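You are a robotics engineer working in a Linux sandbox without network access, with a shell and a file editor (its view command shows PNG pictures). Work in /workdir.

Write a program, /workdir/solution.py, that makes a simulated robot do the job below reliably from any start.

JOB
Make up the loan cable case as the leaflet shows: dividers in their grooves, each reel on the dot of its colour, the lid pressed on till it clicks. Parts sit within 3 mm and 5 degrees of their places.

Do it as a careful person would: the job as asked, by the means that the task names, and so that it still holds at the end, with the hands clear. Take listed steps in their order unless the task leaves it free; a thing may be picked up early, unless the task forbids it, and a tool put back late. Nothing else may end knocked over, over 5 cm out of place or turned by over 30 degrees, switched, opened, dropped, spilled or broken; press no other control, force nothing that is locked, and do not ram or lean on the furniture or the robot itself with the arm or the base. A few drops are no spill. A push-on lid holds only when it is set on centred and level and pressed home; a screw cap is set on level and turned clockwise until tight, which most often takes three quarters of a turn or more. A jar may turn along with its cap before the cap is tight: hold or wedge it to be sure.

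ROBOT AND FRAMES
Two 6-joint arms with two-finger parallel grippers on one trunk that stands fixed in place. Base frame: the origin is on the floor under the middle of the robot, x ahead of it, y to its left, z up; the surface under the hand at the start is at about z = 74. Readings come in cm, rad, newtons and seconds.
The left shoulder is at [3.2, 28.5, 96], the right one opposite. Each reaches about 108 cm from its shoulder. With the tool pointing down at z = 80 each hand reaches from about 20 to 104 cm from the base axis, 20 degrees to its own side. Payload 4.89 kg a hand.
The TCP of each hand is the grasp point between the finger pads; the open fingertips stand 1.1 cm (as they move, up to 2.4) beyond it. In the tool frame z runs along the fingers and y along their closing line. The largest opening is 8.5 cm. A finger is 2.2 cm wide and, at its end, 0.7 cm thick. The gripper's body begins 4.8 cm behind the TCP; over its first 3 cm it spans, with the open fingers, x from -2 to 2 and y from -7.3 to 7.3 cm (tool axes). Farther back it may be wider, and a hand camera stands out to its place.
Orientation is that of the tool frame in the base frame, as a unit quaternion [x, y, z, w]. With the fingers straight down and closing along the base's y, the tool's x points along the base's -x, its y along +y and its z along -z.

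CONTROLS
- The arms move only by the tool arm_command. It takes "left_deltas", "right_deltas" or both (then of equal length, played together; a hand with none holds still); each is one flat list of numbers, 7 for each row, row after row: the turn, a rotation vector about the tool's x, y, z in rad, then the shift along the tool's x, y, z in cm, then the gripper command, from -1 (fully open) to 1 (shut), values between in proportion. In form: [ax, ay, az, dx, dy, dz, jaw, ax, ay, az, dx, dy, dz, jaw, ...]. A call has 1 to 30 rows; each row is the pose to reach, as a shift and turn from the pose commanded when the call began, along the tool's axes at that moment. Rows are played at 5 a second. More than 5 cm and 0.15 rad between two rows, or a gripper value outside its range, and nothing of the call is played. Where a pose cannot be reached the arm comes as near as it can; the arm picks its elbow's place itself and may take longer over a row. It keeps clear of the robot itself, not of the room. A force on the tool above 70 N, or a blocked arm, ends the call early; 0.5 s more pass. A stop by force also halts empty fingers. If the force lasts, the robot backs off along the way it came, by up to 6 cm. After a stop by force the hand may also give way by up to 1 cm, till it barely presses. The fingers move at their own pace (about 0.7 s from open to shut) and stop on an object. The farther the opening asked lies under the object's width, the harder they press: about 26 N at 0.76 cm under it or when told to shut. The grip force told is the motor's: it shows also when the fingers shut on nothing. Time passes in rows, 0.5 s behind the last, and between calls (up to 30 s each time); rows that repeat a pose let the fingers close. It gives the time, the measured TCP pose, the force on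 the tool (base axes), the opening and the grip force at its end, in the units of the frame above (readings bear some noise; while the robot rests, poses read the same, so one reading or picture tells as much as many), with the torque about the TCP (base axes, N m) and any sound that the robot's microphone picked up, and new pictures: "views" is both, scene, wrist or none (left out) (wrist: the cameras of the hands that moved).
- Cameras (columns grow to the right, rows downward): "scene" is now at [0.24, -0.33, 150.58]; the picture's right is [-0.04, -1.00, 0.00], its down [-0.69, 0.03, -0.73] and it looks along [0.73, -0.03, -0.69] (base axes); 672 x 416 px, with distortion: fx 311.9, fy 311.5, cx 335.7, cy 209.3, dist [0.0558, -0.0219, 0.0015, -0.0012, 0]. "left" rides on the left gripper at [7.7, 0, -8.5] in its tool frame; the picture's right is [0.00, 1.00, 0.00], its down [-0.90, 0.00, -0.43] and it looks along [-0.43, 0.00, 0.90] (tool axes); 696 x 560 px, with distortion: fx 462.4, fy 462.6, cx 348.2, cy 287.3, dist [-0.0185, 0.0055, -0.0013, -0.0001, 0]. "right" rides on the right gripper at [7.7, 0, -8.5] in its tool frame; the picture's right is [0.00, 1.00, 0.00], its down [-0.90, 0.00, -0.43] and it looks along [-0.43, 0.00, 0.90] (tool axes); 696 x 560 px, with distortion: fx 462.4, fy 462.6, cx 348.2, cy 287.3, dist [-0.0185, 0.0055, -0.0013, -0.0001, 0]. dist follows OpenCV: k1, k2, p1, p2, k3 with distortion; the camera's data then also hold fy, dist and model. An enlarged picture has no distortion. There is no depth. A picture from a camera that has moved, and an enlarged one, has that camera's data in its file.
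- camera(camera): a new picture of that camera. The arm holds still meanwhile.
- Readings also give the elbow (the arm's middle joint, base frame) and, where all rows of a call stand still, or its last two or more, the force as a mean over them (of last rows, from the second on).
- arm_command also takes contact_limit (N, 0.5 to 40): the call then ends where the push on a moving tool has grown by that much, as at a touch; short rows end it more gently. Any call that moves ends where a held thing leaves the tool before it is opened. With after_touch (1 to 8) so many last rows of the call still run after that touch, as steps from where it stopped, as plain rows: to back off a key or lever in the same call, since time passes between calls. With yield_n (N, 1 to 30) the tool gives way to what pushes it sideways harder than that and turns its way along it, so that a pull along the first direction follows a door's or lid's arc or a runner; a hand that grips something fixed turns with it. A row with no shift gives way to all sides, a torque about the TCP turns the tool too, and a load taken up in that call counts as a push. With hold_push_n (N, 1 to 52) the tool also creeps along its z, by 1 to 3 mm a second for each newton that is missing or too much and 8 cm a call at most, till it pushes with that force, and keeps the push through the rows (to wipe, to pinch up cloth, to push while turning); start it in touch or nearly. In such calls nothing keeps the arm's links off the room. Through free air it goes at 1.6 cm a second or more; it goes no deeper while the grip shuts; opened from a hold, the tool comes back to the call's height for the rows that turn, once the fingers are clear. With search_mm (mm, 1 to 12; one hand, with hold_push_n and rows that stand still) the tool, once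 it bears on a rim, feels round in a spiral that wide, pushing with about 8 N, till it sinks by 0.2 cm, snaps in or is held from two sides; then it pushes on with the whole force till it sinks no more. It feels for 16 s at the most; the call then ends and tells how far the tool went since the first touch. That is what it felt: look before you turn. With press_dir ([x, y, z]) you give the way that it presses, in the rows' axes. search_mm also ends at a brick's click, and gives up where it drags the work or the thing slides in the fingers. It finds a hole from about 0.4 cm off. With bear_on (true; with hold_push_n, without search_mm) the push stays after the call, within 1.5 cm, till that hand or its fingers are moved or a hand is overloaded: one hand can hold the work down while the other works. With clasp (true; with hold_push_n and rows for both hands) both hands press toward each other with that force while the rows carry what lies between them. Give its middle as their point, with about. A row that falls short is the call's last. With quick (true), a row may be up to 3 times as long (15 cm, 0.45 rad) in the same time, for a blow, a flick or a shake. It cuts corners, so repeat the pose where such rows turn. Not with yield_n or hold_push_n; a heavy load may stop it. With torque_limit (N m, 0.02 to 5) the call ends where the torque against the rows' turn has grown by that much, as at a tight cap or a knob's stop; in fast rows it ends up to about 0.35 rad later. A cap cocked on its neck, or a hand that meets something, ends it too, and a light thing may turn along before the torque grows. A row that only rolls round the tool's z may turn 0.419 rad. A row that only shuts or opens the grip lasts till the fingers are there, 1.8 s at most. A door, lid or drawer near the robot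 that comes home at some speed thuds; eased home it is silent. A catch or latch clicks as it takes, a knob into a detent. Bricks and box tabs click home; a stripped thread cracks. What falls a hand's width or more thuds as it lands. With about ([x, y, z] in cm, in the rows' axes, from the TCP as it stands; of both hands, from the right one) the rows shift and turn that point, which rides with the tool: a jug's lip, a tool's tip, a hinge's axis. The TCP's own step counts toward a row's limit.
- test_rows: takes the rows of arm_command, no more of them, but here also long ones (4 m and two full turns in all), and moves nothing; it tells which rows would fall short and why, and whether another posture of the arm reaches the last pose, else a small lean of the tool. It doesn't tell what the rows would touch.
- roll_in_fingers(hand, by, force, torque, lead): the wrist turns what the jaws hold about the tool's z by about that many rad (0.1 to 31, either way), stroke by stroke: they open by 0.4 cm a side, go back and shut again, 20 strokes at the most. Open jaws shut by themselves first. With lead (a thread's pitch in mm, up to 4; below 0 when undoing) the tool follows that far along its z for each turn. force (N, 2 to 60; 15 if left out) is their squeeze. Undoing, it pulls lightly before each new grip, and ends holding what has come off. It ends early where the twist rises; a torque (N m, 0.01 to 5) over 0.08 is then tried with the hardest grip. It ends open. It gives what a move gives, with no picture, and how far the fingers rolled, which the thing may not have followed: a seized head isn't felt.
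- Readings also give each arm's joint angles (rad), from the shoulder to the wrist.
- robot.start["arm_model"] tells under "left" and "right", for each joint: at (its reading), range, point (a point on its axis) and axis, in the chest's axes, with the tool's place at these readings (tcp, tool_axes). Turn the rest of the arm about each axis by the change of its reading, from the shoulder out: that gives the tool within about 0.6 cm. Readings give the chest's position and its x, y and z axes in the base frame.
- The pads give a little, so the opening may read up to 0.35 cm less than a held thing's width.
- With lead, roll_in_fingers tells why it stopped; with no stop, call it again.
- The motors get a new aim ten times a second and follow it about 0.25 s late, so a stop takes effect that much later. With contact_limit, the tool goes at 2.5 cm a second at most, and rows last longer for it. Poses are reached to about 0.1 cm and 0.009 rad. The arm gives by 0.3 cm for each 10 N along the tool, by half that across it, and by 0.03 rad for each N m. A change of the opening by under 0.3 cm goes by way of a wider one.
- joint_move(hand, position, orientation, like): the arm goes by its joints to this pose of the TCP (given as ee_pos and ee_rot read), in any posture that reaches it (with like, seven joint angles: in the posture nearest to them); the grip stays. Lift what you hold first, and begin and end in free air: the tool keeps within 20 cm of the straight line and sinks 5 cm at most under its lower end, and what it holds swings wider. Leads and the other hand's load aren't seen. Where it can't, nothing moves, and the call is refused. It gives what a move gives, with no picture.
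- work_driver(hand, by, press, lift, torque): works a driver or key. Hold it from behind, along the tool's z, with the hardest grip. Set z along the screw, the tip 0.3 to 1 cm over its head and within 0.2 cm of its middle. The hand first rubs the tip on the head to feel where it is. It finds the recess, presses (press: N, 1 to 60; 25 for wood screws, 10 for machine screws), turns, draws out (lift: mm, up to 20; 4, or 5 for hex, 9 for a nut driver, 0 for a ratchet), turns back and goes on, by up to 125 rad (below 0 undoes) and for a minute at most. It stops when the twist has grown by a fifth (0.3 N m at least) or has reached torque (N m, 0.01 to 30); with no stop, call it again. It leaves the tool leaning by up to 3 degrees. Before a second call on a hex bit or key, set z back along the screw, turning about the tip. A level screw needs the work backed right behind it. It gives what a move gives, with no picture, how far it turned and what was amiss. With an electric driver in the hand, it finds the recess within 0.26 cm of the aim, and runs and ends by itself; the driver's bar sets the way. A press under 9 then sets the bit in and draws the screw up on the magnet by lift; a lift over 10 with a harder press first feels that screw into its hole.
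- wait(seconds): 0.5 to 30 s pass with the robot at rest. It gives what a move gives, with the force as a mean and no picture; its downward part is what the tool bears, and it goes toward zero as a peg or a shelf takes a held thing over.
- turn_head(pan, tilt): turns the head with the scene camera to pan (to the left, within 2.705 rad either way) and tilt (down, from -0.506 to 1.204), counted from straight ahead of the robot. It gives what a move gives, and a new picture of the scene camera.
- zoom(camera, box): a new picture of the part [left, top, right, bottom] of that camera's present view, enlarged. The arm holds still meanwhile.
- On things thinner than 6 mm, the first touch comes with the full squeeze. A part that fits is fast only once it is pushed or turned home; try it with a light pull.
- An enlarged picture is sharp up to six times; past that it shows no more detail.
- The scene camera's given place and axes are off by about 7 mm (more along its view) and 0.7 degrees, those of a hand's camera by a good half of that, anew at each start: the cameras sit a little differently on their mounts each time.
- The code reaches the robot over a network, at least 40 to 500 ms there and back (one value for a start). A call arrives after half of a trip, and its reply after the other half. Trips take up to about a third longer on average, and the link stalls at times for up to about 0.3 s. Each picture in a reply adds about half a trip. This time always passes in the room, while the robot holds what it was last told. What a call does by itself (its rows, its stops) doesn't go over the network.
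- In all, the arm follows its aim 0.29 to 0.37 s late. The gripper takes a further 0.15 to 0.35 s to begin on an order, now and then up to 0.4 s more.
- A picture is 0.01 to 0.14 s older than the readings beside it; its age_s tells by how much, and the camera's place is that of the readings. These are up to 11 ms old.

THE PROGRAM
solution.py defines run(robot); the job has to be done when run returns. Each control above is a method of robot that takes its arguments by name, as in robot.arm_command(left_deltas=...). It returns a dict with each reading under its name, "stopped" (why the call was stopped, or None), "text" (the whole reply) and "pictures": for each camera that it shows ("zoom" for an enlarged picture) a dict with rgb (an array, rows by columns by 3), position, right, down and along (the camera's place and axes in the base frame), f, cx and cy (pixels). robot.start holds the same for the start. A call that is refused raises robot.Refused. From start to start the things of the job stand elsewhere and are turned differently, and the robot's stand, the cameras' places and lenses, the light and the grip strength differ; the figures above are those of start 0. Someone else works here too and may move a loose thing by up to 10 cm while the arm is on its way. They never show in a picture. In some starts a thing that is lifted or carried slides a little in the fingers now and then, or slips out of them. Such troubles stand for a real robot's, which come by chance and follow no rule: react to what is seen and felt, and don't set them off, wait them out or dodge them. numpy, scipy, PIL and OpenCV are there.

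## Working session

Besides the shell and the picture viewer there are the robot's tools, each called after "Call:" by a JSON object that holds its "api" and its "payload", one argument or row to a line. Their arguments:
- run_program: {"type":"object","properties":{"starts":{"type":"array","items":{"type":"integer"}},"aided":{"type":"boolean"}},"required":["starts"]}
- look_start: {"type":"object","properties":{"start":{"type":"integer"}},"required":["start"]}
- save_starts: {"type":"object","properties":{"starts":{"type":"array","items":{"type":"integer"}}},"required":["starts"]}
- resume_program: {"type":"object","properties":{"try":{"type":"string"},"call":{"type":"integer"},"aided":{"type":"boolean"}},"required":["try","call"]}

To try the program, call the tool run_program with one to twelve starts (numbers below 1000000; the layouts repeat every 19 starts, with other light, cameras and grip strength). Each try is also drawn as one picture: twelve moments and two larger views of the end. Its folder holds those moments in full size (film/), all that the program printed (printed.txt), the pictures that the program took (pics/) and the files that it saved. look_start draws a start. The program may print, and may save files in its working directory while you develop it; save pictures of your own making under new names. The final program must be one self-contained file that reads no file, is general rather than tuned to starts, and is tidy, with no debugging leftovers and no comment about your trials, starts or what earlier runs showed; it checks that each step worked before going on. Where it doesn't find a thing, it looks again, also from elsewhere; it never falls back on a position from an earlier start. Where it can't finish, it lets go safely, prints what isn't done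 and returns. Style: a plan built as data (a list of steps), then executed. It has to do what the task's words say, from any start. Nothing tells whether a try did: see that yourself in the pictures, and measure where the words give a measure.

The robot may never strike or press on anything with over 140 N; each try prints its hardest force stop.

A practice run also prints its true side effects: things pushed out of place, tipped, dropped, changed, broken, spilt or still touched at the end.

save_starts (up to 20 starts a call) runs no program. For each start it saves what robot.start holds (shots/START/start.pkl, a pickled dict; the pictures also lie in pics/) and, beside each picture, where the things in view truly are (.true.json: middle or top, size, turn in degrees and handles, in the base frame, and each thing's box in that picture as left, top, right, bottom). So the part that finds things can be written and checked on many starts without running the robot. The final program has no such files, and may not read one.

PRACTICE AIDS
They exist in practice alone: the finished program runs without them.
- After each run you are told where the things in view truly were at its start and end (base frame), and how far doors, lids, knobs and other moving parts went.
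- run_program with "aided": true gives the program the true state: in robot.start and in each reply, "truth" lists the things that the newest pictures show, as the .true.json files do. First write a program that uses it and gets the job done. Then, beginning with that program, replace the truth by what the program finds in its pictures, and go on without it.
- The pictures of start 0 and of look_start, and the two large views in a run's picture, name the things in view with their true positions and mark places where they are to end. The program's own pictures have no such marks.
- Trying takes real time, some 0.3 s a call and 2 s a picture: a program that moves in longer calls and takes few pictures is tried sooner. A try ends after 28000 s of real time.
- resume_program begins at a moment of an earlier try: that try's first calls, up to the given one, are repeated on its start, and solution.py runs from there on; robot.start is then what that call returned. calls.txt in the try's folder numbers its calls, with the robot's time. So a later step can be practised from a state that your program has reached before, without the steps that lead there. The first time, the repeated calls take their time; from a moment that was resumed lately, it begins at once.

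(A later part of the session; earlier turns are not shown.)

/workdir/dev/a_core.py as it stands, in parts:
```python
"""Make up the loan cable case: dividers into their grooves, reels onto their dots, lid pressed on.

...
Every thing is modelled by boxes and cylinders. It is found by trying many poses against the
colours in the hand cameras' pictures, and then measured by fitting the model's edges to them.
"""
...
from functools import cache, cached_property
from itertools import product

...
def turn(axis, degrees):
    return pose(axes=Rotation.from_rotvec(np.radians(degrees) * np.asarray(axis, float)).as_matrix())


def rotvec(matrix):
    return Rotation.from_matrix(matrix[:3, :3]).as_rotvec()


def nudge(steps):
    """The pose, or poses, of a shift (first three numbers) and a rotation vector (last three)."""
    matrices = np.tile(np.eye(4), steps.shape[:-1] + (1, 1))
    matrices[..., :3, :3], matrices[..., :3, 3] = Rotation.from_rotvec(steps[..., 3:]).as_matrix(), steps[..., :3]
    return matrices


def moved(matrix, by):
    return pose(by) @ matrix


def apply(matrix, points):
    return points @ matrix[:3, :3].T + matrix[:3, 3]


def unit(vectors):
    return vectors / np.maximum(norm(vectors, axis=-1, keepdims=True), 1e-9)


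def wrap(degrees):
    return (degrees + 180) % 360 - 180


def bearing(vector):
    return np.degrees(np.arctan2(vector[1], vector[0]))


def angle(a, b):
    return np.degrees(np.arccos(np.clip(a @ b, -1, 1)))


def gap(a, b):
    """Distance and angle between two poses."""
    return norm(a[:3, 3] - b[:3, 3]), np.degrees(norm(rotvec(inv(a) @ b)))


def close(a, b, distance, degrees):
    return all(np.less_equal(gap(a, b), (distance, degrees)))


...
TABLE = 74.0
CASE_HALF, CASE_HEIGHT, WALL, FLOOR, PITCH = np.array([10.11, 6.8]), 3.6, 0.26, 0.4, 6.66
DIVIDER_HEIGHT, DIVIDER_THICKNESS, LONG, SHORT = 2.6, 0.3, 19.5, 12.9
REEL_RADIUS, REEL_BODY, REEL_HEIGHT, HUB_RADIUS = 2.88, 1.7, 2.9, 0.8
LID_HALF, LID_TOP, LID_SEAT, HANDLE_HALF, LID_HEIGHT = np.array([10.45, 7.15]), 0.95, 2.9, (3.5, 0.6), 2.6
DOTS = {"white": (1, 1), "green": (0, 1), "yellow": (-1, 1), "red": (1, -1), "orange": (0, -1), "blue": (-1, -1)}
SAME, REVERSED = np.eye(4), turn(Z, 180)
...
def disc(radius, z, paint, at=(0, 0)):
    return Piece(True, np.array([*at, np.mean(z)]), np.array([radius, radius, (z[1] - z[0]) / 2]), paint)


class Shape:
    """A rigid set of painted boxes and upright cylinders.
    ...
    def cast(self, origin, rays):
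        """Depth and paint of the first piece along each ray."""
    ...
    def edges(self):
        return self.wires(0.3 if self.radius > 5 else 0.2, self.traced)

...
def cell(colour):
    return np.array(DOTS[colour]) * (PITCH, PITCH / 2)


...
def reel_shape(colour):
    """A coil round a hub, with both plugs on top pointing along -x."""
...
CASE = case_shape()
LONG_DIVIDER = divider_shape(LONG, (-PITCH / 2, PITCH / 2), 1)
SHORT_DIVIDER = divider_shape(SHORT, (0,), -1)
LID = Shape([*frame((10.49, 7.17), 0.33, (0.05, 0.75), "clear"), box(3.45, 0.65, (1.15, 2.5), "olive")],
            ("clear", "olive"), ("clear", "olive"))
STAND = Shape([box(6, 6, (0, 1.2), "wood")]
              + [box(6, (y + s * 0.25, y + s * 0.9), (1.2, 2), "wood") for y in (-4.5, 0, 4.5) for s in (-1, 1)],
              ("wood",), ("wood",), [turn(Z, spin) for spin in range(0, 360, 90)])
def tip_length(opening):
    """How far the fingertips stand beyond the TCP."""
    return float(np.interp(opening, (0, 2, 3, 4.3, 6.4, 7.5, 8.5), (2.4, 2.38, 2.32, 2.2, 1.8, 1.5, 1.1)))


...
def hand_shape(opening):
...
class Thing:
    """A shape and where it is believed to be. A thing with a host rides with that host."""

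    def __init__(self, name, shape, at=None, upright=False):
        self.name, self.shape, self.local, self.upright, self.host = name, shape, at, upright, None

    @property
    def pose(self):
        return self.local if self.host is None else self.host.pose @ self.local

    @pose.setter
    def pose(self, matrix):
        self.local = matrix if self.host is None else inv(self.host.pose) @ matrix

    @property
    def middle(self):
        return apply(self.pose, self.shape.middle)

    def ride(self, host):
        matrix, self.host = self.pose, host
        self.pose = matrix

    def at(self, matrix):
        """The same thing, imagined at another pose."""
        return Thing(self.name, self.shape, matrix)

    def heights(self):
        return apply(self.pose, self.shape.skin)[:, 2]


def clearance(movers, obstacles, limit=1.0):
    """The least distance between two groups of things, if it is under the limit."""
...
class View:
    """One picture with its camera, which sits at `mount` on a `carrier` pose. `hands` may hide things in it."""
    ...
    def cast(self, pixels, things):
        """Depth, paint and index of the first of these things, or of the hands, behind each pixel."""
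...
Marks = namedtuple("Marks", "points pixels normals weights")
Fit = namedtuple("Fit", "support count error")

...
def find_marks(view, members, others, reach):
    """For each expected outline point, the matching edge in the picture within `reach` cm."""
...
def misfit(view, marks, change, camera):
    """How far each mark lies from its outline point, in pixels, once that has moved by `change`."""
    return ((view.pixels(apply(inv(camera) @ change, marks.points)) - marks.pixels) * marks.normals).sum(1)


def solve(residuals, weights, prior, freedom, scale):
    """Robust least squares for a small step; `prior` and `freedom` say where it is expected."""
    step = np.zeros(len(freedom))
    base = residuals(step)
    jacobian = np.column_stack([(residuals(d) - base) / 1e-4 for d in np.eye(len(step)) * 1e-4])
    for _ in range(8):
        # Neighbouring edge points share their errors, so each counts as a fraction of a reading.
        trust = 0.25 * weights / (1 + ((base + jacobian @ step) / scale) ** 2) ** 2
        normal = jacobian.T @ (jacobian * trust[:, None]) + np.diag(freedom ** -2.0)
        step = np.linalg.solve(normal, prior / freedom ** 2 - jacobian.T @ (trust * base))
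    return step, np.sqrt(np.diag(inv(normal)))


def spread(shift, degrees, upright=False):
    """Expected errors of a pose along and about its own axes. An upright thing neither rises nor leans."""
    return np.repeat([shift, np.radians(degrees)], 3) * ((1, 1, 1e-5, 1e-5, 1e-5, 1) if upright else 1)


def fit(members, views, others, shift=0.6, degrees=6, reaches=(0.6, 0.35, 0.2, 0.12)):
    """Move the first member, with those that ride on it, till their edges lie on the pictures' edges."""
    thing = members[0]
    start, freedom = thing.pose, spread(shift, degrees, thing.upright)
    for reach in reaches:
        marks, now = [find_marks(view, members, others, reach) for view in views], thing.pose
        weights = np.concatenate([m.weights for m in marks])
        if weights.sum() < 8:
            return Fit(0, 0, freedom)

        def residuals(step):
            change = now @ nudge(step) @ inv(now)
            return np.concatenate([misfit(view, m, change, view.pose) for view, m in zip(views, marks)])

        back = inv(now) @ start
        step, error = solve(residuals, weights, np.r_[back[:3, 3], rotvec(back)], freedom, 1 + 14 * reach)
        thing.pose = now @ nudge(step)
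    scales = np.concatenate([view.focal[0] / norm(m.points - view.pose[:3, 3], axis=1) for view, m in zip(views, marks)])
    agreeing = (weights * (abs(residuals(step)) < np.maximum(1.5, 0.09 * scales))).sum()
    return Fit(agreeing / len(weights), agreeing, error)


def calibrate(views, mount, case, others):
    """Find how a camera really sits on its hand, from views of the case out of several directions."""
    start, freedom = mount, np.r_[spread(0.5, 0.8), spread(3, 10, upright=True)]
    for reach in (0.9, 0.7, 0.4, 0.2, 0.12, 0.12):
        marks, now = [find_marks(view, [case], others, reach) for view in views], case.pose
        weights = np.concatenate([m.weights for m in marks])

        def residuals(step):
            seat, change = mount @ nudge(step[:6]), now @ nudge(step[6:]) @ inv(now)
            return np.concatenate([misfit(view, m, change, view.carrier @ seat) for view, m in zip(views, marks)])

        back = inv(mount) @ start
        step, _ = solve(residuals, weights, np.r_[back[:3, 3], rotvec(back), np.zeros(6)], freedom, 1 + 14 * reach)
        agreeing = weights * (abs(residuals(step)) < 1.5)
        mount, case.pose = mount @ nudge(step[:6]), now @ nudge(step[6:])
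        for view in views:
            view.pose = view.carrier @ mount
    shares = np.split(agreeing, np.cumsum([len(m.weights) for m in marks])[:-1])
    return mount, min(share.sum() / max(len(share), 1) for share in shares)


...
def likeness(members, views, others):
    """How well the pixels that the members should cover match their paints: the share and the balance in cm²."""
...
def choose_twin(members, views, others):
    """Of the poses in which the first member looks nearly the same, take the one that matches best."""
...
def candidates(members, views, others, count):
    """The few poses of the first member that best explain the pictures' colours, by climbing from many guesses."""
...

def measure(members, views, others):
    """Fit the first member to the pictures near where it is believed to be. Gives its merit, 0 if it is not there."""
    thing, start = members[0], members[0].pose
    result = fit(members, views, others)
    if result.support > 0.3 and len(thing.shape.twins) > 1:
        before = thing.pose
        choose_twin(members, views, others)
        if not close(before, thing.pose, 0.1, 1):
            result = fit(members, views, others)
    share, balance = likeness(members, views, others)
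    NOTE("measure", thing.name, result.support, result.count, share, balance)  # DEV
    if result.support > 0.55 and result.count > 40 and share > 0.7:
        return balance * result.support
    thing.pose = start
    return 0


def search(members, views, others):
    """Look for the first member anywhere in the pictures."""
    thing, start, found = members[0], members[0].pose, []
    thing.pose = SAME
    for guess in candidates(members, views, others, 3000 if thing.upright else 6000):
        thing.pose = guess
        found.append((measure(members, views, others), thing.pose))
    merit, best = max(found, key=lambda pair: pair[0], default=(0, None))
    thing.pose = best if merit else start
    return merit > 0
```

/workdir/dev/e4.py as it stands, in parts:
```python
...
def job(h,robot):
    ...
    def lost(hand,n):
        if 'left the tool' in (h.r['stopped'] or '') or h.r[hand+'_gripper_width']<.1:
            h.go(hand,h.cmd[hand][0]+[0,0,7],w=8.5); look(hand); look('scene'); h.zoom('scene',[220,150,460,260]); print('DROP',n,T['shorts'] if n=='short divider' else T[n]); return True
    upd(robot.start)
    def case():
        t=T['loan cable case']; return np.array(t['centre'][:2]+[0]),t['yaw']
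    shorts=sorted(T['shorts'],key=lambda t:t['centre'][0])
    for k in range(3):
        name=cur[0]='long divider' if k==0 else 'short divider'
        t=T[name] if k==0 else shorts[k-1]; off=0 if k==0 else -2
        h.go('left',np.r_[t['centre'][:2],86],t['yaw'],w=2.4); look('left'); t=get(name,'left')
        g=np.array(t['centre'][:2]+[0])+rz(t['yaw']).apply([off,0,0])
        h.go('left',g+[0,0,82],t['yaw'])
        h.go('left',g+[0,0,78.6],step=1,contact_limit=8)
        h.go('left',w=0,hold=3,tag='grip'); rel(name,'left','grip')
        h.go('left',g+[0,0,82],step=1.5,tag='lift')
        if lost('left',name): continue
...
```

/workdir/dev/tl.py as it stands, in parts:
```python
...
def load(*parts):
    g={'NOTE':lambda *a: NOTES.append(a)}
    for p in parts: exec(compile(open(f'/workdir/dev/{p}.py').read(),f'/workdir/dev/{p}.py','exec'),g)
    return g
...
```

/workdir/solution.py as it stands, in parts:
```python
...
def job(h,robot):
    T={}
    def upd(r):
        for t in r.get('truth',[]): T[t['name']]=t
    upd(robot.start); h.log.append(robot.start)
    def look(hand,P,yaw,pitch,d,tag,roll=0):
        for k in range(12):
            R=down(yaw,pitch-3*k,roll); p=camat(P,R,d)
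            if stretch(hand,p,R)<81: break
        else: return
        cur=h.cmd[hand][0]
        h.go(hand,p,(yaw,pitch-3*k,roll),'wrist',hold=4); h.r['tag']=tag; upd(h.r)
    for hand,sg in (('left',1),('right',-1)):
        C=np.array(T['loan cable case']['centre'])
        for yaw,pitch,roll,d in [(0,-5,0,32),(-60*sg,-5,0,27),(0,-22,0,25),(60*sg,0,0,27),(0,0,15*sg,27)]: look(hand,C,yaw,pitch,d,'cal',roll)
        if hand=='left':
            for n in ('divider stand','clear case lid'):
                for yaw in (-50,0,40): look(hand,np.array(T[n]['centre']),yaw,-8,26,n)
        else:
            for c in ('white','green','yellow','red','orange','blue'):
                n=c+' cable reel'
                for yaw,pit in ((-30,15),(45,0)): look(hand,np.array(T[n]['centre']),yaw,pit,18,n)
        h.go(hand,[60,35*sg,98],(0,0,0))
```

View /workdir/pics/m.png

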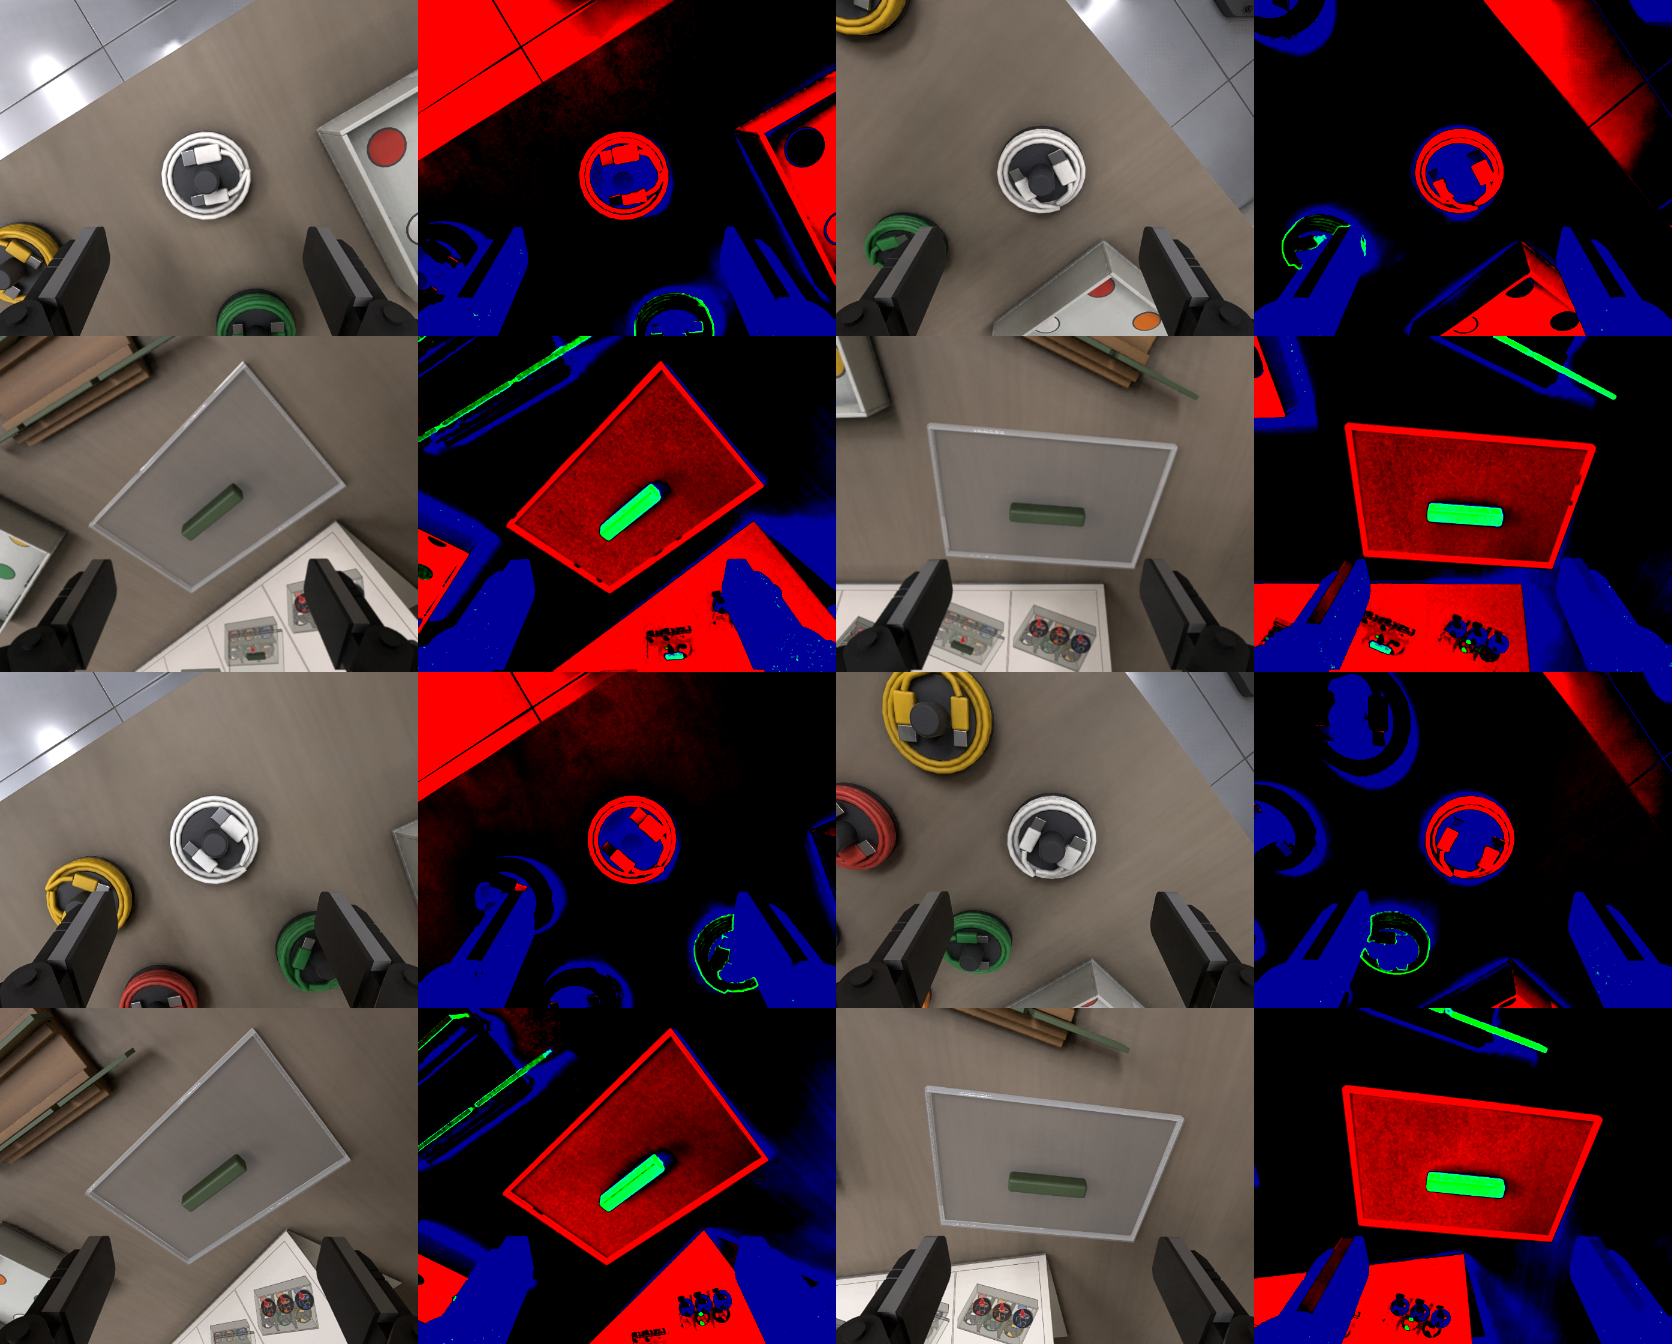

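```bash
cd /workdir/dev && python - <<'EOF'
s=open('a_core.py').read()
a=s.index('def fit(members'); b=s.index('def calibrate(')
s=s[:a]+'''def fit(members, views, others, freedom=None, pivot=None):
    """Move the first member, with those that ride on it, till their edges lie on the pictures' edges.

    `freedom` tells how far it may be off along and about the axes of `pivot`, by default its own.
    """
    thing, start = members[0], members[0].pose
    freedom = spread(0.6, 6, thing.upright) if freedom is None else freedom
    pivot, total = start if pivot is None else pivot, np.zeros(6)
    for reach in (0.6, 0.35, 0.2, 0.12):
        marks, back = [find_marks(view, members, others, reach) for view in views], start @ inv(thing.pose)
        weights = np.concatenate([m.weights for m in marks])
        if weights.sum() < 8:
            return Fit(0, 0)

        def residuals(step):
            change = pivot @ nudge(total + step) @ inv(pivot) @ back
            return np.concatenate([misfit(view, m, change, view.pose) for view, m in zip(views, marks)])

        step = solve(residuals, weights, -total, freedom, 1 + 14 * reach)
        left, total = abs(residuals(step)), total + step
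        thing.pose = pivot @ nudge(total) @ inv(pivot) @ start
    allowed = [0.09 * view.focal[0] / norm(m.points - view.pose[:3, 3], axis=1) for view, m in zip(views, marks)]
    agreeing = weights @ (left < np.maximum(1.5, np.concatenate(allowed)))
    return Fit(agreeing / len(weights), agreeing)


'''+s[b:]
s=s.replace('Fit = namedtuple("Fit", "support count error")','Fit = namedtuple("Fit", "support count")')
s=s.replace("    return step, np.sqrt(np.diag(inv(normal)))\n","    return step\n").replace("step, _ = solve(residuals, weights, np.r_[back","step = solve(residuals, weights, np.r_[back")
a=s.index('def measure(members'); b=s.index('def search(')
s=s[:a]+'''def measure(members, views, others, freedom=None, pivot=None, twins=False):
    """Fit the first member to the pictures near where it is believed to be. Gives its merit, 0 if it is not there."""
    thing, start = members[0], members[0].pose
    result = fit(members, views, others, freedom, pivot)
    if twins and result.support > 0.3:
        before = thing.pose
        choose_twin(members, views, others)
        if not close(before, thing.pose, 0.1, 1):
            result = fit(members, views, others)
    share, balance = likeness(members, views, others)
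    NOTE("measure", thing, result.support, result.count, share, balance)  # DEV
    if result.support > 0.6 and result.count > 40 and share > 0.7:
        return balance * result.support
    thing.pose = start
    return 0


'''+s[b:]
s=s.replace("found.append((measure(members, views, others), thing.pose))","found.append((measure(members, views, others, twins=True), thing.pose))")
s=s.replace('''    @pose.setter
    def pose(self, matrix):
        self.local = matrix if self.host is None else inv(self.host.pose) @ matrix
''','''    @pose.setter
    def pose(self, matrix):
        self.local = matrix if self.host is None else inv(self.host.pose) @ matrix

    @property
    def known(self):
        return self.local is not None and (self.host is None or self.host.known)
''')
open('a_core.py','w').write(s)
EOF
cat > b_arm.py <<'EOF'


# ---------------------------------------------------------------- arms

FULL_OPENING = 8.5
CAMERA_SLOPE = 25.5
MOUNT = pose((7.69, 0, -8.45)) @ turn(Z, 90) @ turn(X, -CAMERA_SLOPE)
# The leaflet stands at the back of the table; the hands pass this x only to fetch what lies beyond it.
BACK = 100

Posture = namedtuple("Posture", "heading roll wrist knuckle reachable")


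class Mishap(Exception):
    """Something did not go as planned; the step may be tried again."""


def hand_turn(yaw, pitch=0):
    """Fingers down, with the camera looking towards `yaw`; a pitch below zero leans the fingers that way."""
    return turn(Z, yaw) @ turn(Y, 180 + pitch)


def yaw_and_lean(tool):
    """Split a tool's orientation into a yaw and a rotation vector that leans it."""
    level = turn(unit(np.cross(tool[:3, 2], -Z)), angle(tool[:3, 2], -Z)) @ tool
    yaw = bearing(-level[:3, 0])
    return yaw, rotvec(inv(hand_turn(yaw)) @ tool)


def withdrawn(tool, distance):
    return tool @ pose((0, 0, -distance))


class Arm:
    """One arm: what it can reach, where it is commanded to be (`aim`) and where it is (`hand`)."""

    def __init__(self, robot, side):
        self.robot, self.side, self.sign = robot, side, 1 if side == "left" else -1
        self.shoulder = np.array([6, 42 * self.sign, 96])
        self.home = moved(hand_turn(0), (58, 38 * self.sign, 98))
        self.hand, self.load, self.grasp, self.other = Thing("hand", None), None, None, None
        self.mount, self.balance, self.opening = MOUNT, None, FULL_OPENING
        self.read(robot.start)
        self.aim = self.hand.pose

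    def read(self, reply):
        side = self.side
        self.width, self.force, self.text = reply[f"{side}_gripper_width"], reply[f"{side}_ft_force"], reply["text"]
        self.hand.shape = hand_shape(round(self.width, 1))
        self.hand.pose = pose(reply[f"{side}_ee_pos"], Rotation.from_quat(reply[f"{side}_ee_rot"]).as_matrix())

    def bodies(self, tool):
        """The hand and its load with the tool at this pose."""
        return [self.hand.at(tool)] + ([self.load.at(tool @ self.load.local)] if self.load else [])

    def extent(self, tools):
        """Lowest z and greatest x of the hand and its load, for each of these tool poses."""
        points = np.vstack([apply(body.pose, body.shape.skin) for body in self.bodies(SAME)]).T
        return ((tools[..., 2, :3] @ points).min(-1) + tools[..., 2, 3],
                (tools[..., 0, :3] @ points).max(-1) + tools[..., 0, 3])

    def posture(self, tools):
        """How the arm stands with its tool at each of these poses."""
        x, y, z, at = np.moveaxis(np.asarray(tools)[..., :3, :], -1, 0)
        wrist = at - 24.2 * z
        dx, dy, _ = np.moveaxis(wrist - self.shoulder, -1, 0)
        heading = np.arctan2(dy, dx) + self.sign * np.arcsin(13.4 / np.maximum(np.hypot(dx, dy), 14))
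        ahead = np.stack([np.cos(heading), np.sin(heading), 0 * heading], -1)
        link = np.cross(z, np.cross(Z, ahead))
        knuckle = wrist - 10 * unit(link)
        out, up = ((knuckle - self.shoulder) * ahead).sum(-1), knuckle[..., 2] - self.shoulder[2]
        roll = np.degrees(np.arctan2((y * link).sum(-1), -(x * link).sum(-1)))
        reachable = ((out > 22) & (np.hypot(out, up) < 80.8) & (abs(roll) < 168) & (norm(link, axis=-1) > 0.45)
                     & (np.minimum(wrist[..., 2], knuckle[..., 2]) > TABLE + 12))
        return Posture(np.degrees(heading), roll, wrist, knuckle, reachable)

    def reaches(self, *tools):
        return self.posture(tools).reachable.all()

    def apart(self, tool, other_tool, margin):
        """Whether the arms keep clear of each other with their tools at these poses."""
        mine, theirs = self.posture(tool), self.other.posture(other_tool)
        joints = product((mine.wrist, mine.knuckle), (theirs.wrist, theirs.knuckle))
        return (all(norm(a - b) > 17 + margin and (a[1] - b[1]) * self.sign > 0 for a, b in joints)
                and clearance(self.bodies(tool), self.other.bodies(other_tool), margin) >= margin)

    def line(self, start, end, stride):
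        """Poses from `start` straight to `end`, turning about the vertical the way that the wrist can."""
        (yaw, lean), (end_yaw, end_lean) = yaw_and_lean(start), yaw_and_lean(end)
        posture = self.posture([start, end])
        sweep = np.diff(posture.heading - posture.roll)[0]
        sweep += wrap(end_yaw - yaw - sweep)
        shift = end[:3, 3] - start[:3, 3]
        count = int(max(norm(shift) / stride, (np.radians(abs(sweep)) + norm(end_lean - lean)) / 0.12)) + 1
        return np.array([moved(hand_turn(yaw + t * sweep) @ nudge(np.r_[0, 0, 0, lean + t * (end_lean - lean)]),
                               start[:3, 3] + t * shift) for t in np.linspace(0, 1, count + 1)])

    def route(self, goal, floor, margin):
        """A way to the goal that rises till all is above `floor`, crosses and comes down; None if there is none."""
        stride = 2.5 if self.load else 4
        back = max(BACK, *self.extent(np.array([self.aim, goal]))[1]) + 0.5
        inward = unit((self.shoulder - (self.aim[:3, 3] + goal[:3, 3]) / 2) * (1, 1, 0))
        for detour in (0, 7, 14, 24):
            corners = [self.aim, goal]
            if detour:
                turning_place = (self.aim[:3, 3] + goal[:3, 3]) / 2 + detour * inward
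                corners[1:1] = [pose(turning_place, corner[:3, :3]) for corner in corners]
            across = np.concatenate([self.line(a, b, stride)[:-1] for a, b in zip(corners, corners[1:])] + [[goal]])
            lowest, farthest = self.extent(across)
            across[:, 2, 3] += np.maximum(floor - lowest, 0)
            posture = self.posture(across)
            if (posture.reachable[1:].all() and abs(np.diff(posture.roll)).max() < 60 and farthest.max() < back
                    and all(self.apart(tool, self.other.aim, margin) for tool in across[1:])):
                rise, descent = self.line(self.aim, across[0], 1.5), self.line(across[-1], goal, 1.5)
                return np.concatenate([rise[1:], across[1:], descent[1:]])
        return None

    def play(self, path, pressing=False, **limits):
        """Follow these poses. Tells whether a touch ended the move; any other stop is a mishap."""
        for rows in np.array_split(np.array(path), (len(path) + 23) // 24):
            jaw = 1 - 2 * self.opening / FULL_OPENING
            deltas = [float(n) for row in inv(self.aim) @ rows for n in (*rotvec(row), *row[:3, 3], jaw)]
            reply = self.robot.arm_command(**{f"{self.side}_deltas": deltas}, **limits)
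            self.read(reply)
            start, self.aim, stop = self.aim, rows[-1], reply["stopped"]
            NOTE("play", self, len(rows), limits, stop)  # DEV
            if stop and "row's line" in stop:
                way = unit(self.aim[:3, 3] - start[:3, 3])
                self.aim = moved(self.aim, way * (way @ (self.hand.pose[:3, 3] - self.aim[:3, 3])))
                return True
            if stop or "out of reach" in self.text or not (pressing or close(self.aim, self.hand.pose, 1.2, 4)):
                self.aim = self.hand.pose
                raise Mishap(f"the {self.side} arm stopped short: {stop or 'it could not follow'}")
        return False

    def slide(self, goal, stride=1.5):
        self.play(self.line(self.aim, goal, stride)[1:])

    def feel(self, goal, force, stride=0.35):
        """Move straight and slowly, without turning. Tells whether a touch ended the move."""
        return self.play(self.line(self.aim, pose(goal[:3, 3], self.aim[:3, :3]), stride)[1:], contact_limit=force)

    def set_fingers(self, opening):
        self.opening = opening
        self.play([self.aim] * 3)

    def settle_at(self, goal):
        """Bring the tool exactly to a pose. Friction leaves the same error each time it comes from the same side."""
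        aim = goal
        for _ in range(4):
            outset = moved(aim, (-0.3, 0.5, 1.2)) @ turn(unit(np.ones(3)), 1.2)
            self.play([*self.line(self.aim, outset, 1)[1:], outset, *self.line(outset, aim, 0.4)[1:], aim, aim])
            error = inv(self.hand.pose) @ goal
            NOTE("settle", error[:3, 3], np.degrees(rotvec(error)))  # DEV
            if close(error, SAME, 0.05, 0.25):
                return
            aim = aim @ nudge(0.9 * np.r_[error[:3, 3], rotvec(error)])


# ---------------------------------------------------------------- grasps

# All in the part's frame: `tool` is the hand once it has shut, `entry` the hand as it comes in.
# A `flush` grasp needs the fingertips right down on what the part lies on.
Grasp = namedtuple("Grasp", "tool entry width opening cost flush")


def grasp(face, tips, yaw, pitch, width, room, cost, skew=0, flush=False):
    """A grasp from above in the frame `face`, with the fingertips' lowest corners down to the point `tips`."""
    corner = np.clip(pitch / 20, -1, 1) * 0.6
    rise = (1.1 - abs(corner)) * abs(np.sin(np.radians(pitch)))
    anchor = face @ pose(np.add(tips, (0, 0, rise))) @ hand_turn(yaw, pitch)
    back = pose((corner, 0, -tip_length(width)))
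    return Grasp(anchor @ back, anchor @ turn(X, skew) @ back, width, min(width + room, FULL_OPENING),
                 cost + abs(pitch) / 8 + abs(skew) / 4, flush)


@cache
def divider_grasps(length):
    found = []
    spots = [x for x in np.arange(-8.8, 9, 1.1) if abs(x) < length / 2 - 0.9]
    for edge, yaw, x in product((0, 180), (0, 180), spots):
        cost, top = abs(x) / 2, DIVIDER_HEIGHT / 2
        leans = [(0, 0), (12, 0), (-12, 0), (24, 0), (-24, 0), (45, 0), (-45, 0), (0, 20), (0, -20)]
        for (pitch, skew), (depth, room, extra) in product(leans, ((1.55, 2.1, 0), (0.9, 1.3, 3))):
            found.append(grasp(turn(X, edge), (x, 0, top - depth), yaw, pitch, DIVIDER_THICKNESS, room,
                               cost + extra, skew))
        for pitch, skew, depth in ((0, 0, 0.7), (0, 15, 0.7), (0, -15, 0.7), (0, 0, 0), (15, 0, 0), (-15, 0, 0)):
            found.append(grasp(turn(X, edge + 90), (x, 0, -depth - 0.1), yaw, pitch, DIVIDER_HEIGHT, 1.0,
                               cost + 6 - depth, skew, flush=not depth))
    return found


@cache
def reel_grasps():
    found = [grasp(SAME, (0, 0, REEL_BODY + 0.15), yaw, pitch, 2 * HUB_RADIUS, 1.6, 0)
             for yaw, pitch in product(range(0, 360, 10), range(-32, 33, 8))]
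    for spin, tumble, depth in product(range(0, 360, 30), range(0, 360, 20), (0.6, 1.4)):
        face = pose((0, 0, REEL_BODY / 2)) @ turn(Z, spin) @ turn(Y, tumble)
        found.append(grasp(face, (0, 0, -depth), 0, 0, 2 * REEL_RADIUS, 1.4, 9 - depth))
    return found


@cache
def lid_grasps():
    return [grasp(SAME, (0, 0, LID_TOP + 0.3), yaw, pitch, width, 1.6, cost)
            for yaws, width, cost in (((90, 270), 2 * HANDLE_HALF[0], 0), ((0, 180), 2 * HANDLE_HALF[1], 4))
            for yaw, pitch in product(yaws, range(-32, 33, 8))]
EOF
cat > c_job.py <<'EOF'


# ---------------------------------------------------------------- parts

# stages: heights above the seat at which a part is checked on its way in, the last being the seat itself
# leeway: how far off, in cm and degrees, it may be at such a check
# wobble: how far, in degrees, it may turn between the pads other than about their closing line
Kind = namedtuple("Kind", "symmetries stages leeway wobble stands")
DIVIDER_KIND = Kind((SAME, REVERSED), (2.6, 0), (0.2, 2), 0.2, False)
REEL_KIND = Kind((SAME,), (0,), (0.25, 3.5), 5, True)
LID_KIND = Kind((SAME, REVERSED), (0.1,), (0.22, 1.5), 2, True)


class Part(Thing):
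    """A thing that has a seat in the case."""

    def __init__(self, name, shape, kind, grasps, seat, at=None):
        super().__init__(name, shape, at)
        self.kind, self.grasps, self.seats = kind, grasps, [seat @ symmetry for symmetry in kind.symmetries]
        # how high above its seat it just clears the rim
        self.rim = CASE_HEIGHT - seat[2, 3] - shape.low[2]


def make_parts(stand):
    level = FLOOR + DIVIDER_HEIGHT / 2
    dividers = [("long divider", LONG_DIVIDER, LONG, pose((0, 0, level)), 4.5),
                ("first short divider", SHORT_DIVIDER, SHORT, moved(turn(Z, 90), (PITCH / 2, 0, level)), 0),
                ("second short divider", SHORT_DIVIDER, SHORT, moved(turn(Z, 90), (-PITCH / 2, 0, level)), -4.5)]
    parts = [Part(name, shape, DIVIDER_KIND, divider_grasps(length), seat, pose((0, slot, 2.5)))
             for name, shape, length, seat, slot in dividers]
    for part in parts:
        part.host = stand
    parts += [Part(f"{colour} reel", reel_shape(colour), REEL_KIND, reel_grasps(), pose((*cell(colour), FLOOR)))
              for colour in DOTS]
    parts.append(Part("lid", LID, LID_KIND, lid_grasps(), pose((0, 0, LID_SEAT))))
    return {part.name: part for part in parts}


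# ---------------------------------------------------------------- seeing

# places on the table that the cameras sweep when a thing is not where it was
SWEEP = [np.array([x, y, TABLE]) for y in (0, 24, -24, 48, -48) for x in (76, 92)]


class Scene:
    """The arms, the things on the table, and the ways of looking at them."""

    def __init__(self, robot):
        self.robot = robot
        self.arms = left, right = Arm(robot, "left"), Arm(robot, "right")
        left.other, right.other = right, left
        self.case, self.stand = Thing("case", CASE, upright=True), Thing("stand", STAND, upright=True)
        self.parts = make_parts(self.stand)

    def known(self, but=()):
        return [thing for thing in (self.case, self.stand, *self.parts.values()) if thing.known and thing not in but]

    def group(self, thing):
        """A thing with those that ride on it, and all the others."""
        members = [thing] + [part for part in self.parts.values() if part.host is thing]
        return members, self.known(but=members)

    def lying(self, but=()):
        return self.known(but=[*but, *(arm.load for arm in self.arms)])

    def travel(self, arm, goal, opening=None, margin=3):
        floor = 1 + max([TABLE + CASE_HEIGHT] + [thing.heights().max() for thing in self.lying()])
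        path = arm.route(goal, floor, margin)
        if path is None and goal is not arm.home and not arm.other.load:
            self.park(arm.other)
            path = arm.route(goal, floor, margin)
        if path is None:
            raise Mishap(f"the {arm.side} arm finds no way")
        arm.opening = arm.opening if opening is None else opening
        arm.play(path)

    def park(self, arm):
        if not close(arm.aim, arm.home, 1, 3):
            self.travel(arm, arm.home, FULL_OPENING, margin=0.5)

    def look(self, *arms):
        """A view from each of these arms' cameras, once the arms have come to rest."""
        reply = self.robot.wait(seconds=0.6)
        for arm in self.arms:
            arm.read(reply)
        hands = [arm.hand.at(arm.hand.pose) for arm in self.arms]
        return [View(self.robot.camera(camera=arm.side)["pictures"][arm.side], arm.hand.pose, arm.mount, hands,
                     arm.balance) for arm in arms]

    def viewpoints(self, arm, target, headings, slope, distance):
        """Tool poses from which the camera sees the target, the nearest to what is asked first."""
        options = product(headings, (0, 15, -15, 30, -30, 50, -50), (0, 8, 16, 26, -10), (0, 6, 13))
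        for heading, swing, tip, extra in sorted(options, key=lambda o: abs(o[1]) / 2 + abs(o[2]) + o[3]):
            tool = hand_turn(heading + swing, CAMERA_SLOPE - slope - tip)
            tool = moved(tool, target - apply(tool @ MOUNT, (distance + extra) * np.array([0, -0.1, 1])))
            lowest, farthest = arm.extent(tool)
            if arm.reaches(tool) and farthest < BACK and lowest > TABLE + 7:
                yield tool

    def free_arm(self, target):
        return min((arm for arm in self.arms if not arm.load), key=lambda arm: norm(arm.shoulder - target))

    def look_at(self, target, distance, directions=((-45, 25), (45, 25)), arm=None):
        """Views of a place out of several directions: swings from the arm's own heading, and slopes."""
        arm, views = arm or self.free_arm(target), []
        if not arm.other.load:
            self.park(arm.other)
        for swing, slope in directions:
            heading = bearing(target - arm.shoulder) + swing * arm.sign
            for tool in self.viewpoints(arm, target, [heading], slope, distance):
                if arm.apart(tool, arm.other.aim, 4):
                    self.travel(arm, tool, FULL_OPENING)
                    views += self.look(arm)
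                    break
        return views

    def locate(self, thing, views):
        """Measure a thing in these views, searching them if it is not where it was. Tells whether it is there."""
        members, others = self.group(thing)
        if not views:
            return False
        if thing.known and measure(members, views, others, twins=thing.host is None and not thing.upright):
            return True
        if thing.host:
            thing.ride(None)
        return search(members, views, others)

    def find(self, thing):
        """Measure a thing from near by. If it is not there, look round that place and then over the whole table."""
        last = thing.middle * (1, 1, 0) + (0, 0, TABLE + 1.5) if thing.known else SWEEP[0]
        wider = [last] * thing.known + sorted(SWEEP, key=lambda place: norm(place - last))
        if thing.known and self.look_closely(thing):
            return
        for place in wider:
            views = self.look_at(place, 38, ((-55, 25), (0, 30), (55, 25)))
            if thing.host and self.locate(thing.host, views) and self.look_closely(thing):
                return
            if (thing.known or not thing.host) and self.locate(thing, views) and self.look_closely(thing):
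                return
        raise Unfinished(f"the {thing.name} is nowhere to be seen")

    def look_closely(self, thing):
        for _ in range(3):
            expected, host = thing.middle, thing.host
            target = expected * (1, 1, 0) + (0, 0, min(expected[2], TABLE + 3))
            views = self.look_at(target, 25 if host else 17 + thing.shape.radius)
            if host:
                self.locate(host, views)
            if not self.locate(thing, views):
                return False
            if norm((thing.middle - expected)[:2]) < 3:
                return True
        return False

    def survey(self):
        """Find the case, calibrate both cameras on it, and take a first look at everything else."""
        for arm in self.arms:
            views = self.calibrate(arm)
            views += self.look_at(np.array([84, 23 * arm.sign, TABLE]), 40, ((-40, 25), (30, 25)), arm)
            for thing in (self.stand, *self.parts.values()):
                if not thing.known and not thing.host:
                    self.locate(thing, views[-2:])
        if not self.stand.known:
            self.find(self.stand)

    def calibrate(self, arm):
        for place in ([self.case.middle] if self.case.known else []) + SWEEP:
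            views = self.look_at(place, 40, ((0, 25),), arm)
            self.case.pose, others = SAME, self.group(self.case)[1]
            guesses = candidates([self.case], views, others, 3000) if views else []
            if guesses:
                self.case.pose = guesses[0]
                choose_twin([self.case], views, others)
                if likeness([self.case], views, others)[0] > 0.6:
                    views = self.look_at(self.case.middle, 28, ((-70, 28), (-10, 48), (30, 20), (85, 28)), arm)
                    mount, support = calibrate(views, MOUNT, self.case, others)
                    NOTE("calibrate", arm.side, support, (inv(MOUNT) @ mount)[:3, 3])  # DEV
                    if support > 0.75 and len(views) > 2:
                        arm.mount, arm.balance = mount, np.median([view.balance for view in views], 0)
                        return views
        raise Unfinished("the case is nowhere to be seen")


# ---------------------------------------------------------------- handling


class Unfinished(Exception):
    """The job cannot go on."""


class Job(Scene):
    """Taking parts up and fitting them into the case."""

    def goals(self, part):
        return [self.case.pose @ seat for seat in part.seats]

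    def seated(self, part):
        return any(close(part.pose, goal, 0.25, 4) for goal in self.goals(part))

    def hand_fits(self, part, tool, opening, margin):
        """Whether an open hand has room at this pose, and on its way there, among all things but the part."""
        hands = [Thing("hand", hand_shape(round(opening, 1)), withdrawn(tool, back)) for back in (0, 1.5)]
        points = apply(tool, hands[0].shape.skin)
        return (points[:, 2].min() > TABLE + margin and points[:, 0].max() < max(BACK, tool[0, 3] + 6)
                and clearance(hands, self.lying(but=[part]), 0.3) > margin)

    def can_take(self, part, grasp):
        tool = part.pose @ grasp.entry
        return self.hand_fits(part, tool, grasp.opening, -0.15 if grasp.flush else 0.08)

    def can_set(self, arm, part, grasp, goal):
        tool = goal @ grasp.tool
        return (arm.reaches(tool, moved(tool, 6 * Z), withdrawn(tool, 4)) and angle(tool[:3, 2], -Z) < 42
                and self.hand_fits(part, tool, grasp.width + 1.3, 0.15))

    def seat_for(self, arm, part, grasp):
        """The seat that the arm can put the part in with this grasp, if any."""
        options = sorted(part.seats, key=lambda seat: abs(arm.posture(self.case.pose @ seat @ grasp.tool).roll))
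        return next((seat for seat in options if self.can_set(arm, part, grasp, self.case.pose @ seat)), None)

    def free_spots(self, arm, part):
        """Places on the table, near the arm, with room for the part."""
        spots = [np.array([x, y * arm.sign, TABLE]) for x, y in product(range(66, 90, 3), range(0, 56, 3))
                 if x - part.shape.radius > 61]
        room = Shape([disc(part.shape.radius + 1, (0, 4), "vague")])
        spots.sort(key=lambda spot: norm(spot - part.middle) + 2 * max(norm(spot - arm.shoulder) - 78, 0))
        return (spot for spot in spots if clearance([Thing("room", room, pose(spot))], self.lying(but=[part])) > 0.5)

    def rest_for(self, arm, part, grasp):
        """A pose on the table from which the part, set down with this grasp, can go on to its seat; if any."""
        if not part.kind.stands or angle(grasp.tool[:3, 2], -Z) > 42 or grasp.width == 2 * REEL_RADIUS:
            return None
        yaw = bearing(self.case.pose[:3, 0])
        for spot, swing in product(islice(self.free_spots(arm, part), 3), (0, 45, -45, 90, -90, 135, -135, 180)):
            rest = moved(turn(Z, yaw + swing), spot)
            if self.can_set(arm, part, grasp, rest):
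                return rest
        return None

    def meeting_for(self, arm, part, held):
        """A grasp for the other hand and a pose of the part at which to pass it over, if there are any."""
        giver = Thing("hand", hand_shape(round(held.width + 1.3, 1)), held.tool)
        useful = [g for g in part.grasps if g.tool[2, 2] < -0.8 and not g.flush and np.allclose(g.tool, g.entry)
                  and g.width != 2 * REEL_RADIUS and angle(g.tool[:3, 2], held.tool[:3, 2]) > 55]
        for taken in sorted(useful, key=lambda g: g.cost):
            takers = [Thing("hand", hand_shape(round(taken.opening, 1)), withdrawn(taken.tool, d)) for d in (0, 4)]
            if clearance(takers, [giver], 2) < 1.2:
                continue
            if not part.kind.stands and self.seat_for(arm.other, part, taken) is None:
                continue
            across = unit(taken.tool[:3, 2] - held.tool[:3, 2]) * arm.sign
            down = unit(np.cross(across, np.cross(taken.tool[:3, 2] + held.tool[:3, 2] + 1e-3, across)))
            axes = inv(pose(part.shape.middle, np.column_stack([np.cross(down, across), across, -down])))
            for height, lean, swing in product((9, 14, 20), (0, -30, -60, 30, -90), (0, 25, -25)):
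                meeting = pose((74, 0, TABLE + height)) @ turn(Z, swing) @ turn(Y, lean) @ axes
                ends = [(arm, meeting @ held.tool), (arm.other, meeting @ taken.tool)]
                if all(a.reaches(tool, withdrawn(tool, 8)) and apply(tool, giver.shape.skin)[:, 2].min() > TABLE + 5.5
                       for a, tool in ends):
                    return taken, meeting
        return None

    def choose_grasp(self, part):
        """The arm and grasp that bring the part to its seat: at once, after a rest, or by way of the other hand."""
        options = []
        for arm in self.arms:
            tools = part.pose @ np.array([grasp.entry for grasp in part.grasps])
            posture = arm.posture(tools)
            usable = (posture.reachable & (tools[:, 2, 2] < -0.55) & arm.posture(withdrawn(tools, 4)).reachable
                      & arm.posture(moved(tools, 6 * Z)).reachable)
            extra = abs(posture.roll) / 100 + norm(part.middle - arm.shoulder) / 5 + 6 * (tools[:, 2, 2] > -0.75)
            options += [(part.grasps[i].cost + extra[i], arm, part.grasps[i]) for i in np.flatnonzero(usable)]
        options.sort(key=lambda option: option[0])
        for _, arm, grasp in options:
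            if self.seat_for(arm, part, grasp) is not None and self.can_take(part, grasp):
                return arm, grasp
        takeable = list(islice(((arm, grasp) for _, arm, grasp in options if self.can_take(part, grasp)), 40))
        for way_on, (arm, grasp) in product((self.rest_for, self.meeting_for), takeable):
            if way_on(arm, part, grasp) is not None:
                return arm, grasp
        raise Mishap(f"there is no way to grasp the {part.name}")

    def grip(self, arm, part, grasp):
        """From a little way off, go in and shut the fingers on the part."""
        tool = part.pose @ grasp.entry
        arm.slide(withdrawn(tool, 2.5))
        if arm.feel(withdrawn(tool, -0.35 * grasp.flush), 3):
            if norm(arm.aim[:3, 3] - tool[:3, 3]) > 0.45:
                arm.slide(withdrawn(arm.aim, 4))
                raise Mishap(f"the fingers met something on the way to the {part.name}")
            arm.slide(withdrawn(arm.aim, 0.08 if grasp.flush else 0.15))
        arm.set_fingers(0)
        if not -min(0.4, grasp.width / 2) < arm.width - grasp.width < 0.35:
            arm.set_fingers(grasp.opening)
            arm.slide(withdrawn(arm.aim, 4))
            raise Mishap(f"the fingers missed the {part.name}")
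        part.host, part.local = arm.hand, inv(grasp.tool)
        arm.load, arm.grasp = part, grasp

    def pick(self, part):
        arm, grasp = self.choose_grasp(part)
        NOTE("pick", part, arm.side, yaw_and_lean(part.pose @ grasp.entry), grasp.tool[:3, 3], grasp[2:])  # DEV
        self.park(arm.other)
        self.travel(arm, withdrawn(part.pose @ grasp.entry, 4.5), grasp.opening)
        members, others = self.group(part)
        if not measure(members, self.look(arm), others, spread(0.3, 2) * (1, 1, 0.1, 0.2, 0.2, 1)):
            raise Mishap(f"the {part.name} is no longer where it was")
        self.grip(arm, part, grasp)
        arm.slide(moved(arm.aim, 4.6 * Z))
        self.measure_load(arm, self.look(arm))
        return arm

    def check_grip(self, arm):
        if arm.width < arm.grasp.width - min(0.5, arm.grasp.width / 2):
            raise Mishap(f"the {arm.load.name} slipped out")

    def measure_load(self, arm, views):
        """See how the part sits in the fingers now. Tells whether it could be seen."""
        self.check_grip(arm)
        part, wobble = arm.load, np.radians(arm.load.kind.wobble)
        members, others = self.group(part)
        pads = withdrawn(arm.hand.pose, 0.7 - tip_length(arm.width))
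        freedom = np.array([0.3, 0.02, 0.3, wobble, 0.1, wobble]) if len(views) > 1 else spread(0.03, 0.5)
        before = part.pose
        for pitch, shift in product((0, 8, -8, 18, -18, 30, -30), (0, 0.7, -0.7)):
            part.pose = pads @ moved(turn(Y, pitch), shift * X) @ inv(pads) @ before
            if measure(members, views, others, freedom, pads):
                arm.grasp = arm.grasp._replace(tool=inv(part.local))
                return True
        part.pose = before
        return False

    def release(self, arm, host=None):
        part = arm.load
        part.ride(host)
        arm.load = None
        arm.set_fingers(min(arm.grasp.width + 1.3, FULL_OPENING))
        arm.slide(withdrawn(arm.aim, 4))

    def post_watcher(self, arm):
        """Put the other hand's camera where it sees the load from the side."""
        watcher, part = arm.other, arm.load
        own = bearing(part.middle - watcher.shoulder)
        sideways = bearing(arm.aim[:3, 1])
        headings = [h for h in (sideways, sideways + 180) if abs(wrap(h - own)) < 100] + [own] * part.kind.stands
        points = apply(inv(arm.aim) @ part.pose, part.shape.edges[0][::7])
        for tool in self.viewpoints(watcher, part.middle - 1.5 * Z, headings, 52, 32):
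            camera = (inv(arm.aim) @ tool @ MOUNT)[:3, 3]
            hidden = (arm.hand.shape.cast(camera, points - camera)[0] < 1).mean()
            if hidden < 0.45 and all(watcher.apart(tool, moved(arm.aim, rise * Z), 4) for rise in (-4, 3)):
                return self.travel(watcher, tool, FULL_OPENING)
        raise Mishap(f"the {part.name} cannot be seen from the side")

    def watch(self, arm):
        """Measure the case and the load with both cameras."""
        views = self.look(arm, arm.other)
        self.check_grip(arm)
        if not self.locate(self.case, views):
            raise Mishap("the case is no longer where it was")
        if not self.measure_load(arm, views):
            raise Mishap(f"the {arm.load.name} cannot be made out in the fingers")

    def bring_down(self, arm, seat):
        """Lower the load into its seat, checking on the way; when it catches, lift it and line it up again."""
        part = arm.load

        def tool_at(height):
            return moved(self.case.pose @ seat @ inv(part.local), height * Z)

        self.travel(arm, tool_at(part.rim + 1.3))
        self.post_watcher(arm)
        for _ in range(4):
            self.watch(arm)
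            if not close(arm.aim, tool_at(part.rim + 1.3), 2.5, 8):
                raise Mishap(f"the case or the {part.name} has shifted")
            arm.settle_at(tool_at(part.rim + 0.45))
            for height in part.kind.stages:
                last = height == part.kind.stages[-1]
                arm.feel(moved(arm.aim, (tool_at(height)[2, 3] - arm.hand.pose[2, 3] - 0.6 * last) * Z), 5)
                self.watch(arm)
                NOTE("stage", part, height, inv(moved(self.case.pose @ seat, height * Z)) @ part.pose)  # DEV
                if not close(part.pose, moved(self.case.pose @ seat, height * Z), *part.kind.leeway):
                    break
            else:
                return
            print(f"The {part.name} caught on its way in; lifting it again.")
            arm.slide(moved(arm.aim, (tool_at(part.rim + 1.3)[2, 3] - arm.hand.pose[2, 3]) * Z))
        raise Mishap(f"the {part.name} does not go in")

    def press_home(self, arm):
        """Press the lid down step by step till it clicks."""
        start, clicked = arm.aim, False
        while not clicked and arm.force[2] < 40 and start[2, 3] - arm.aim[2, 3] < 3:
            arm.play([moved(arm.aim, -0.25 * Z)] * 2, pressing=True)
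            clicked = "snap" in arm.text or "click" in arm.text
        arm.play(arm.line(arm.aim, moved(start, -0.05 * Z), 0.5)[1:])
        if not clicked:
            raise Mishap("the lid does not click")
        self.closed = True

    def put_down(self, arm, rest):
        tool = rest @ inv(arm.load.local)
        self.travel(arm, moved(tool, 4.8 * Z))
        arm.feel(moved(tool, -0.6 * Z), 4)
        self.release(arm)

    def pass_over(self, arm, taken, meeting):
        part, taker = arm.load, arm.other
        self.travel(arm, meeting @ inv(part.local))
        self.travel(taker, withdrawn(meeting @ taken.tool, 8), taken.opening, margin=1)
        if not self.measure_load(arm, self.look(arm, taker)):
            raise Mishap(f"the {part.name} cannot be made out in the fingers")
        self.grip(taker, part, taken)
        arm.load = None
        arm.set_fingers(min(arm.grasp.width + 1.3, FULL_OPENING))
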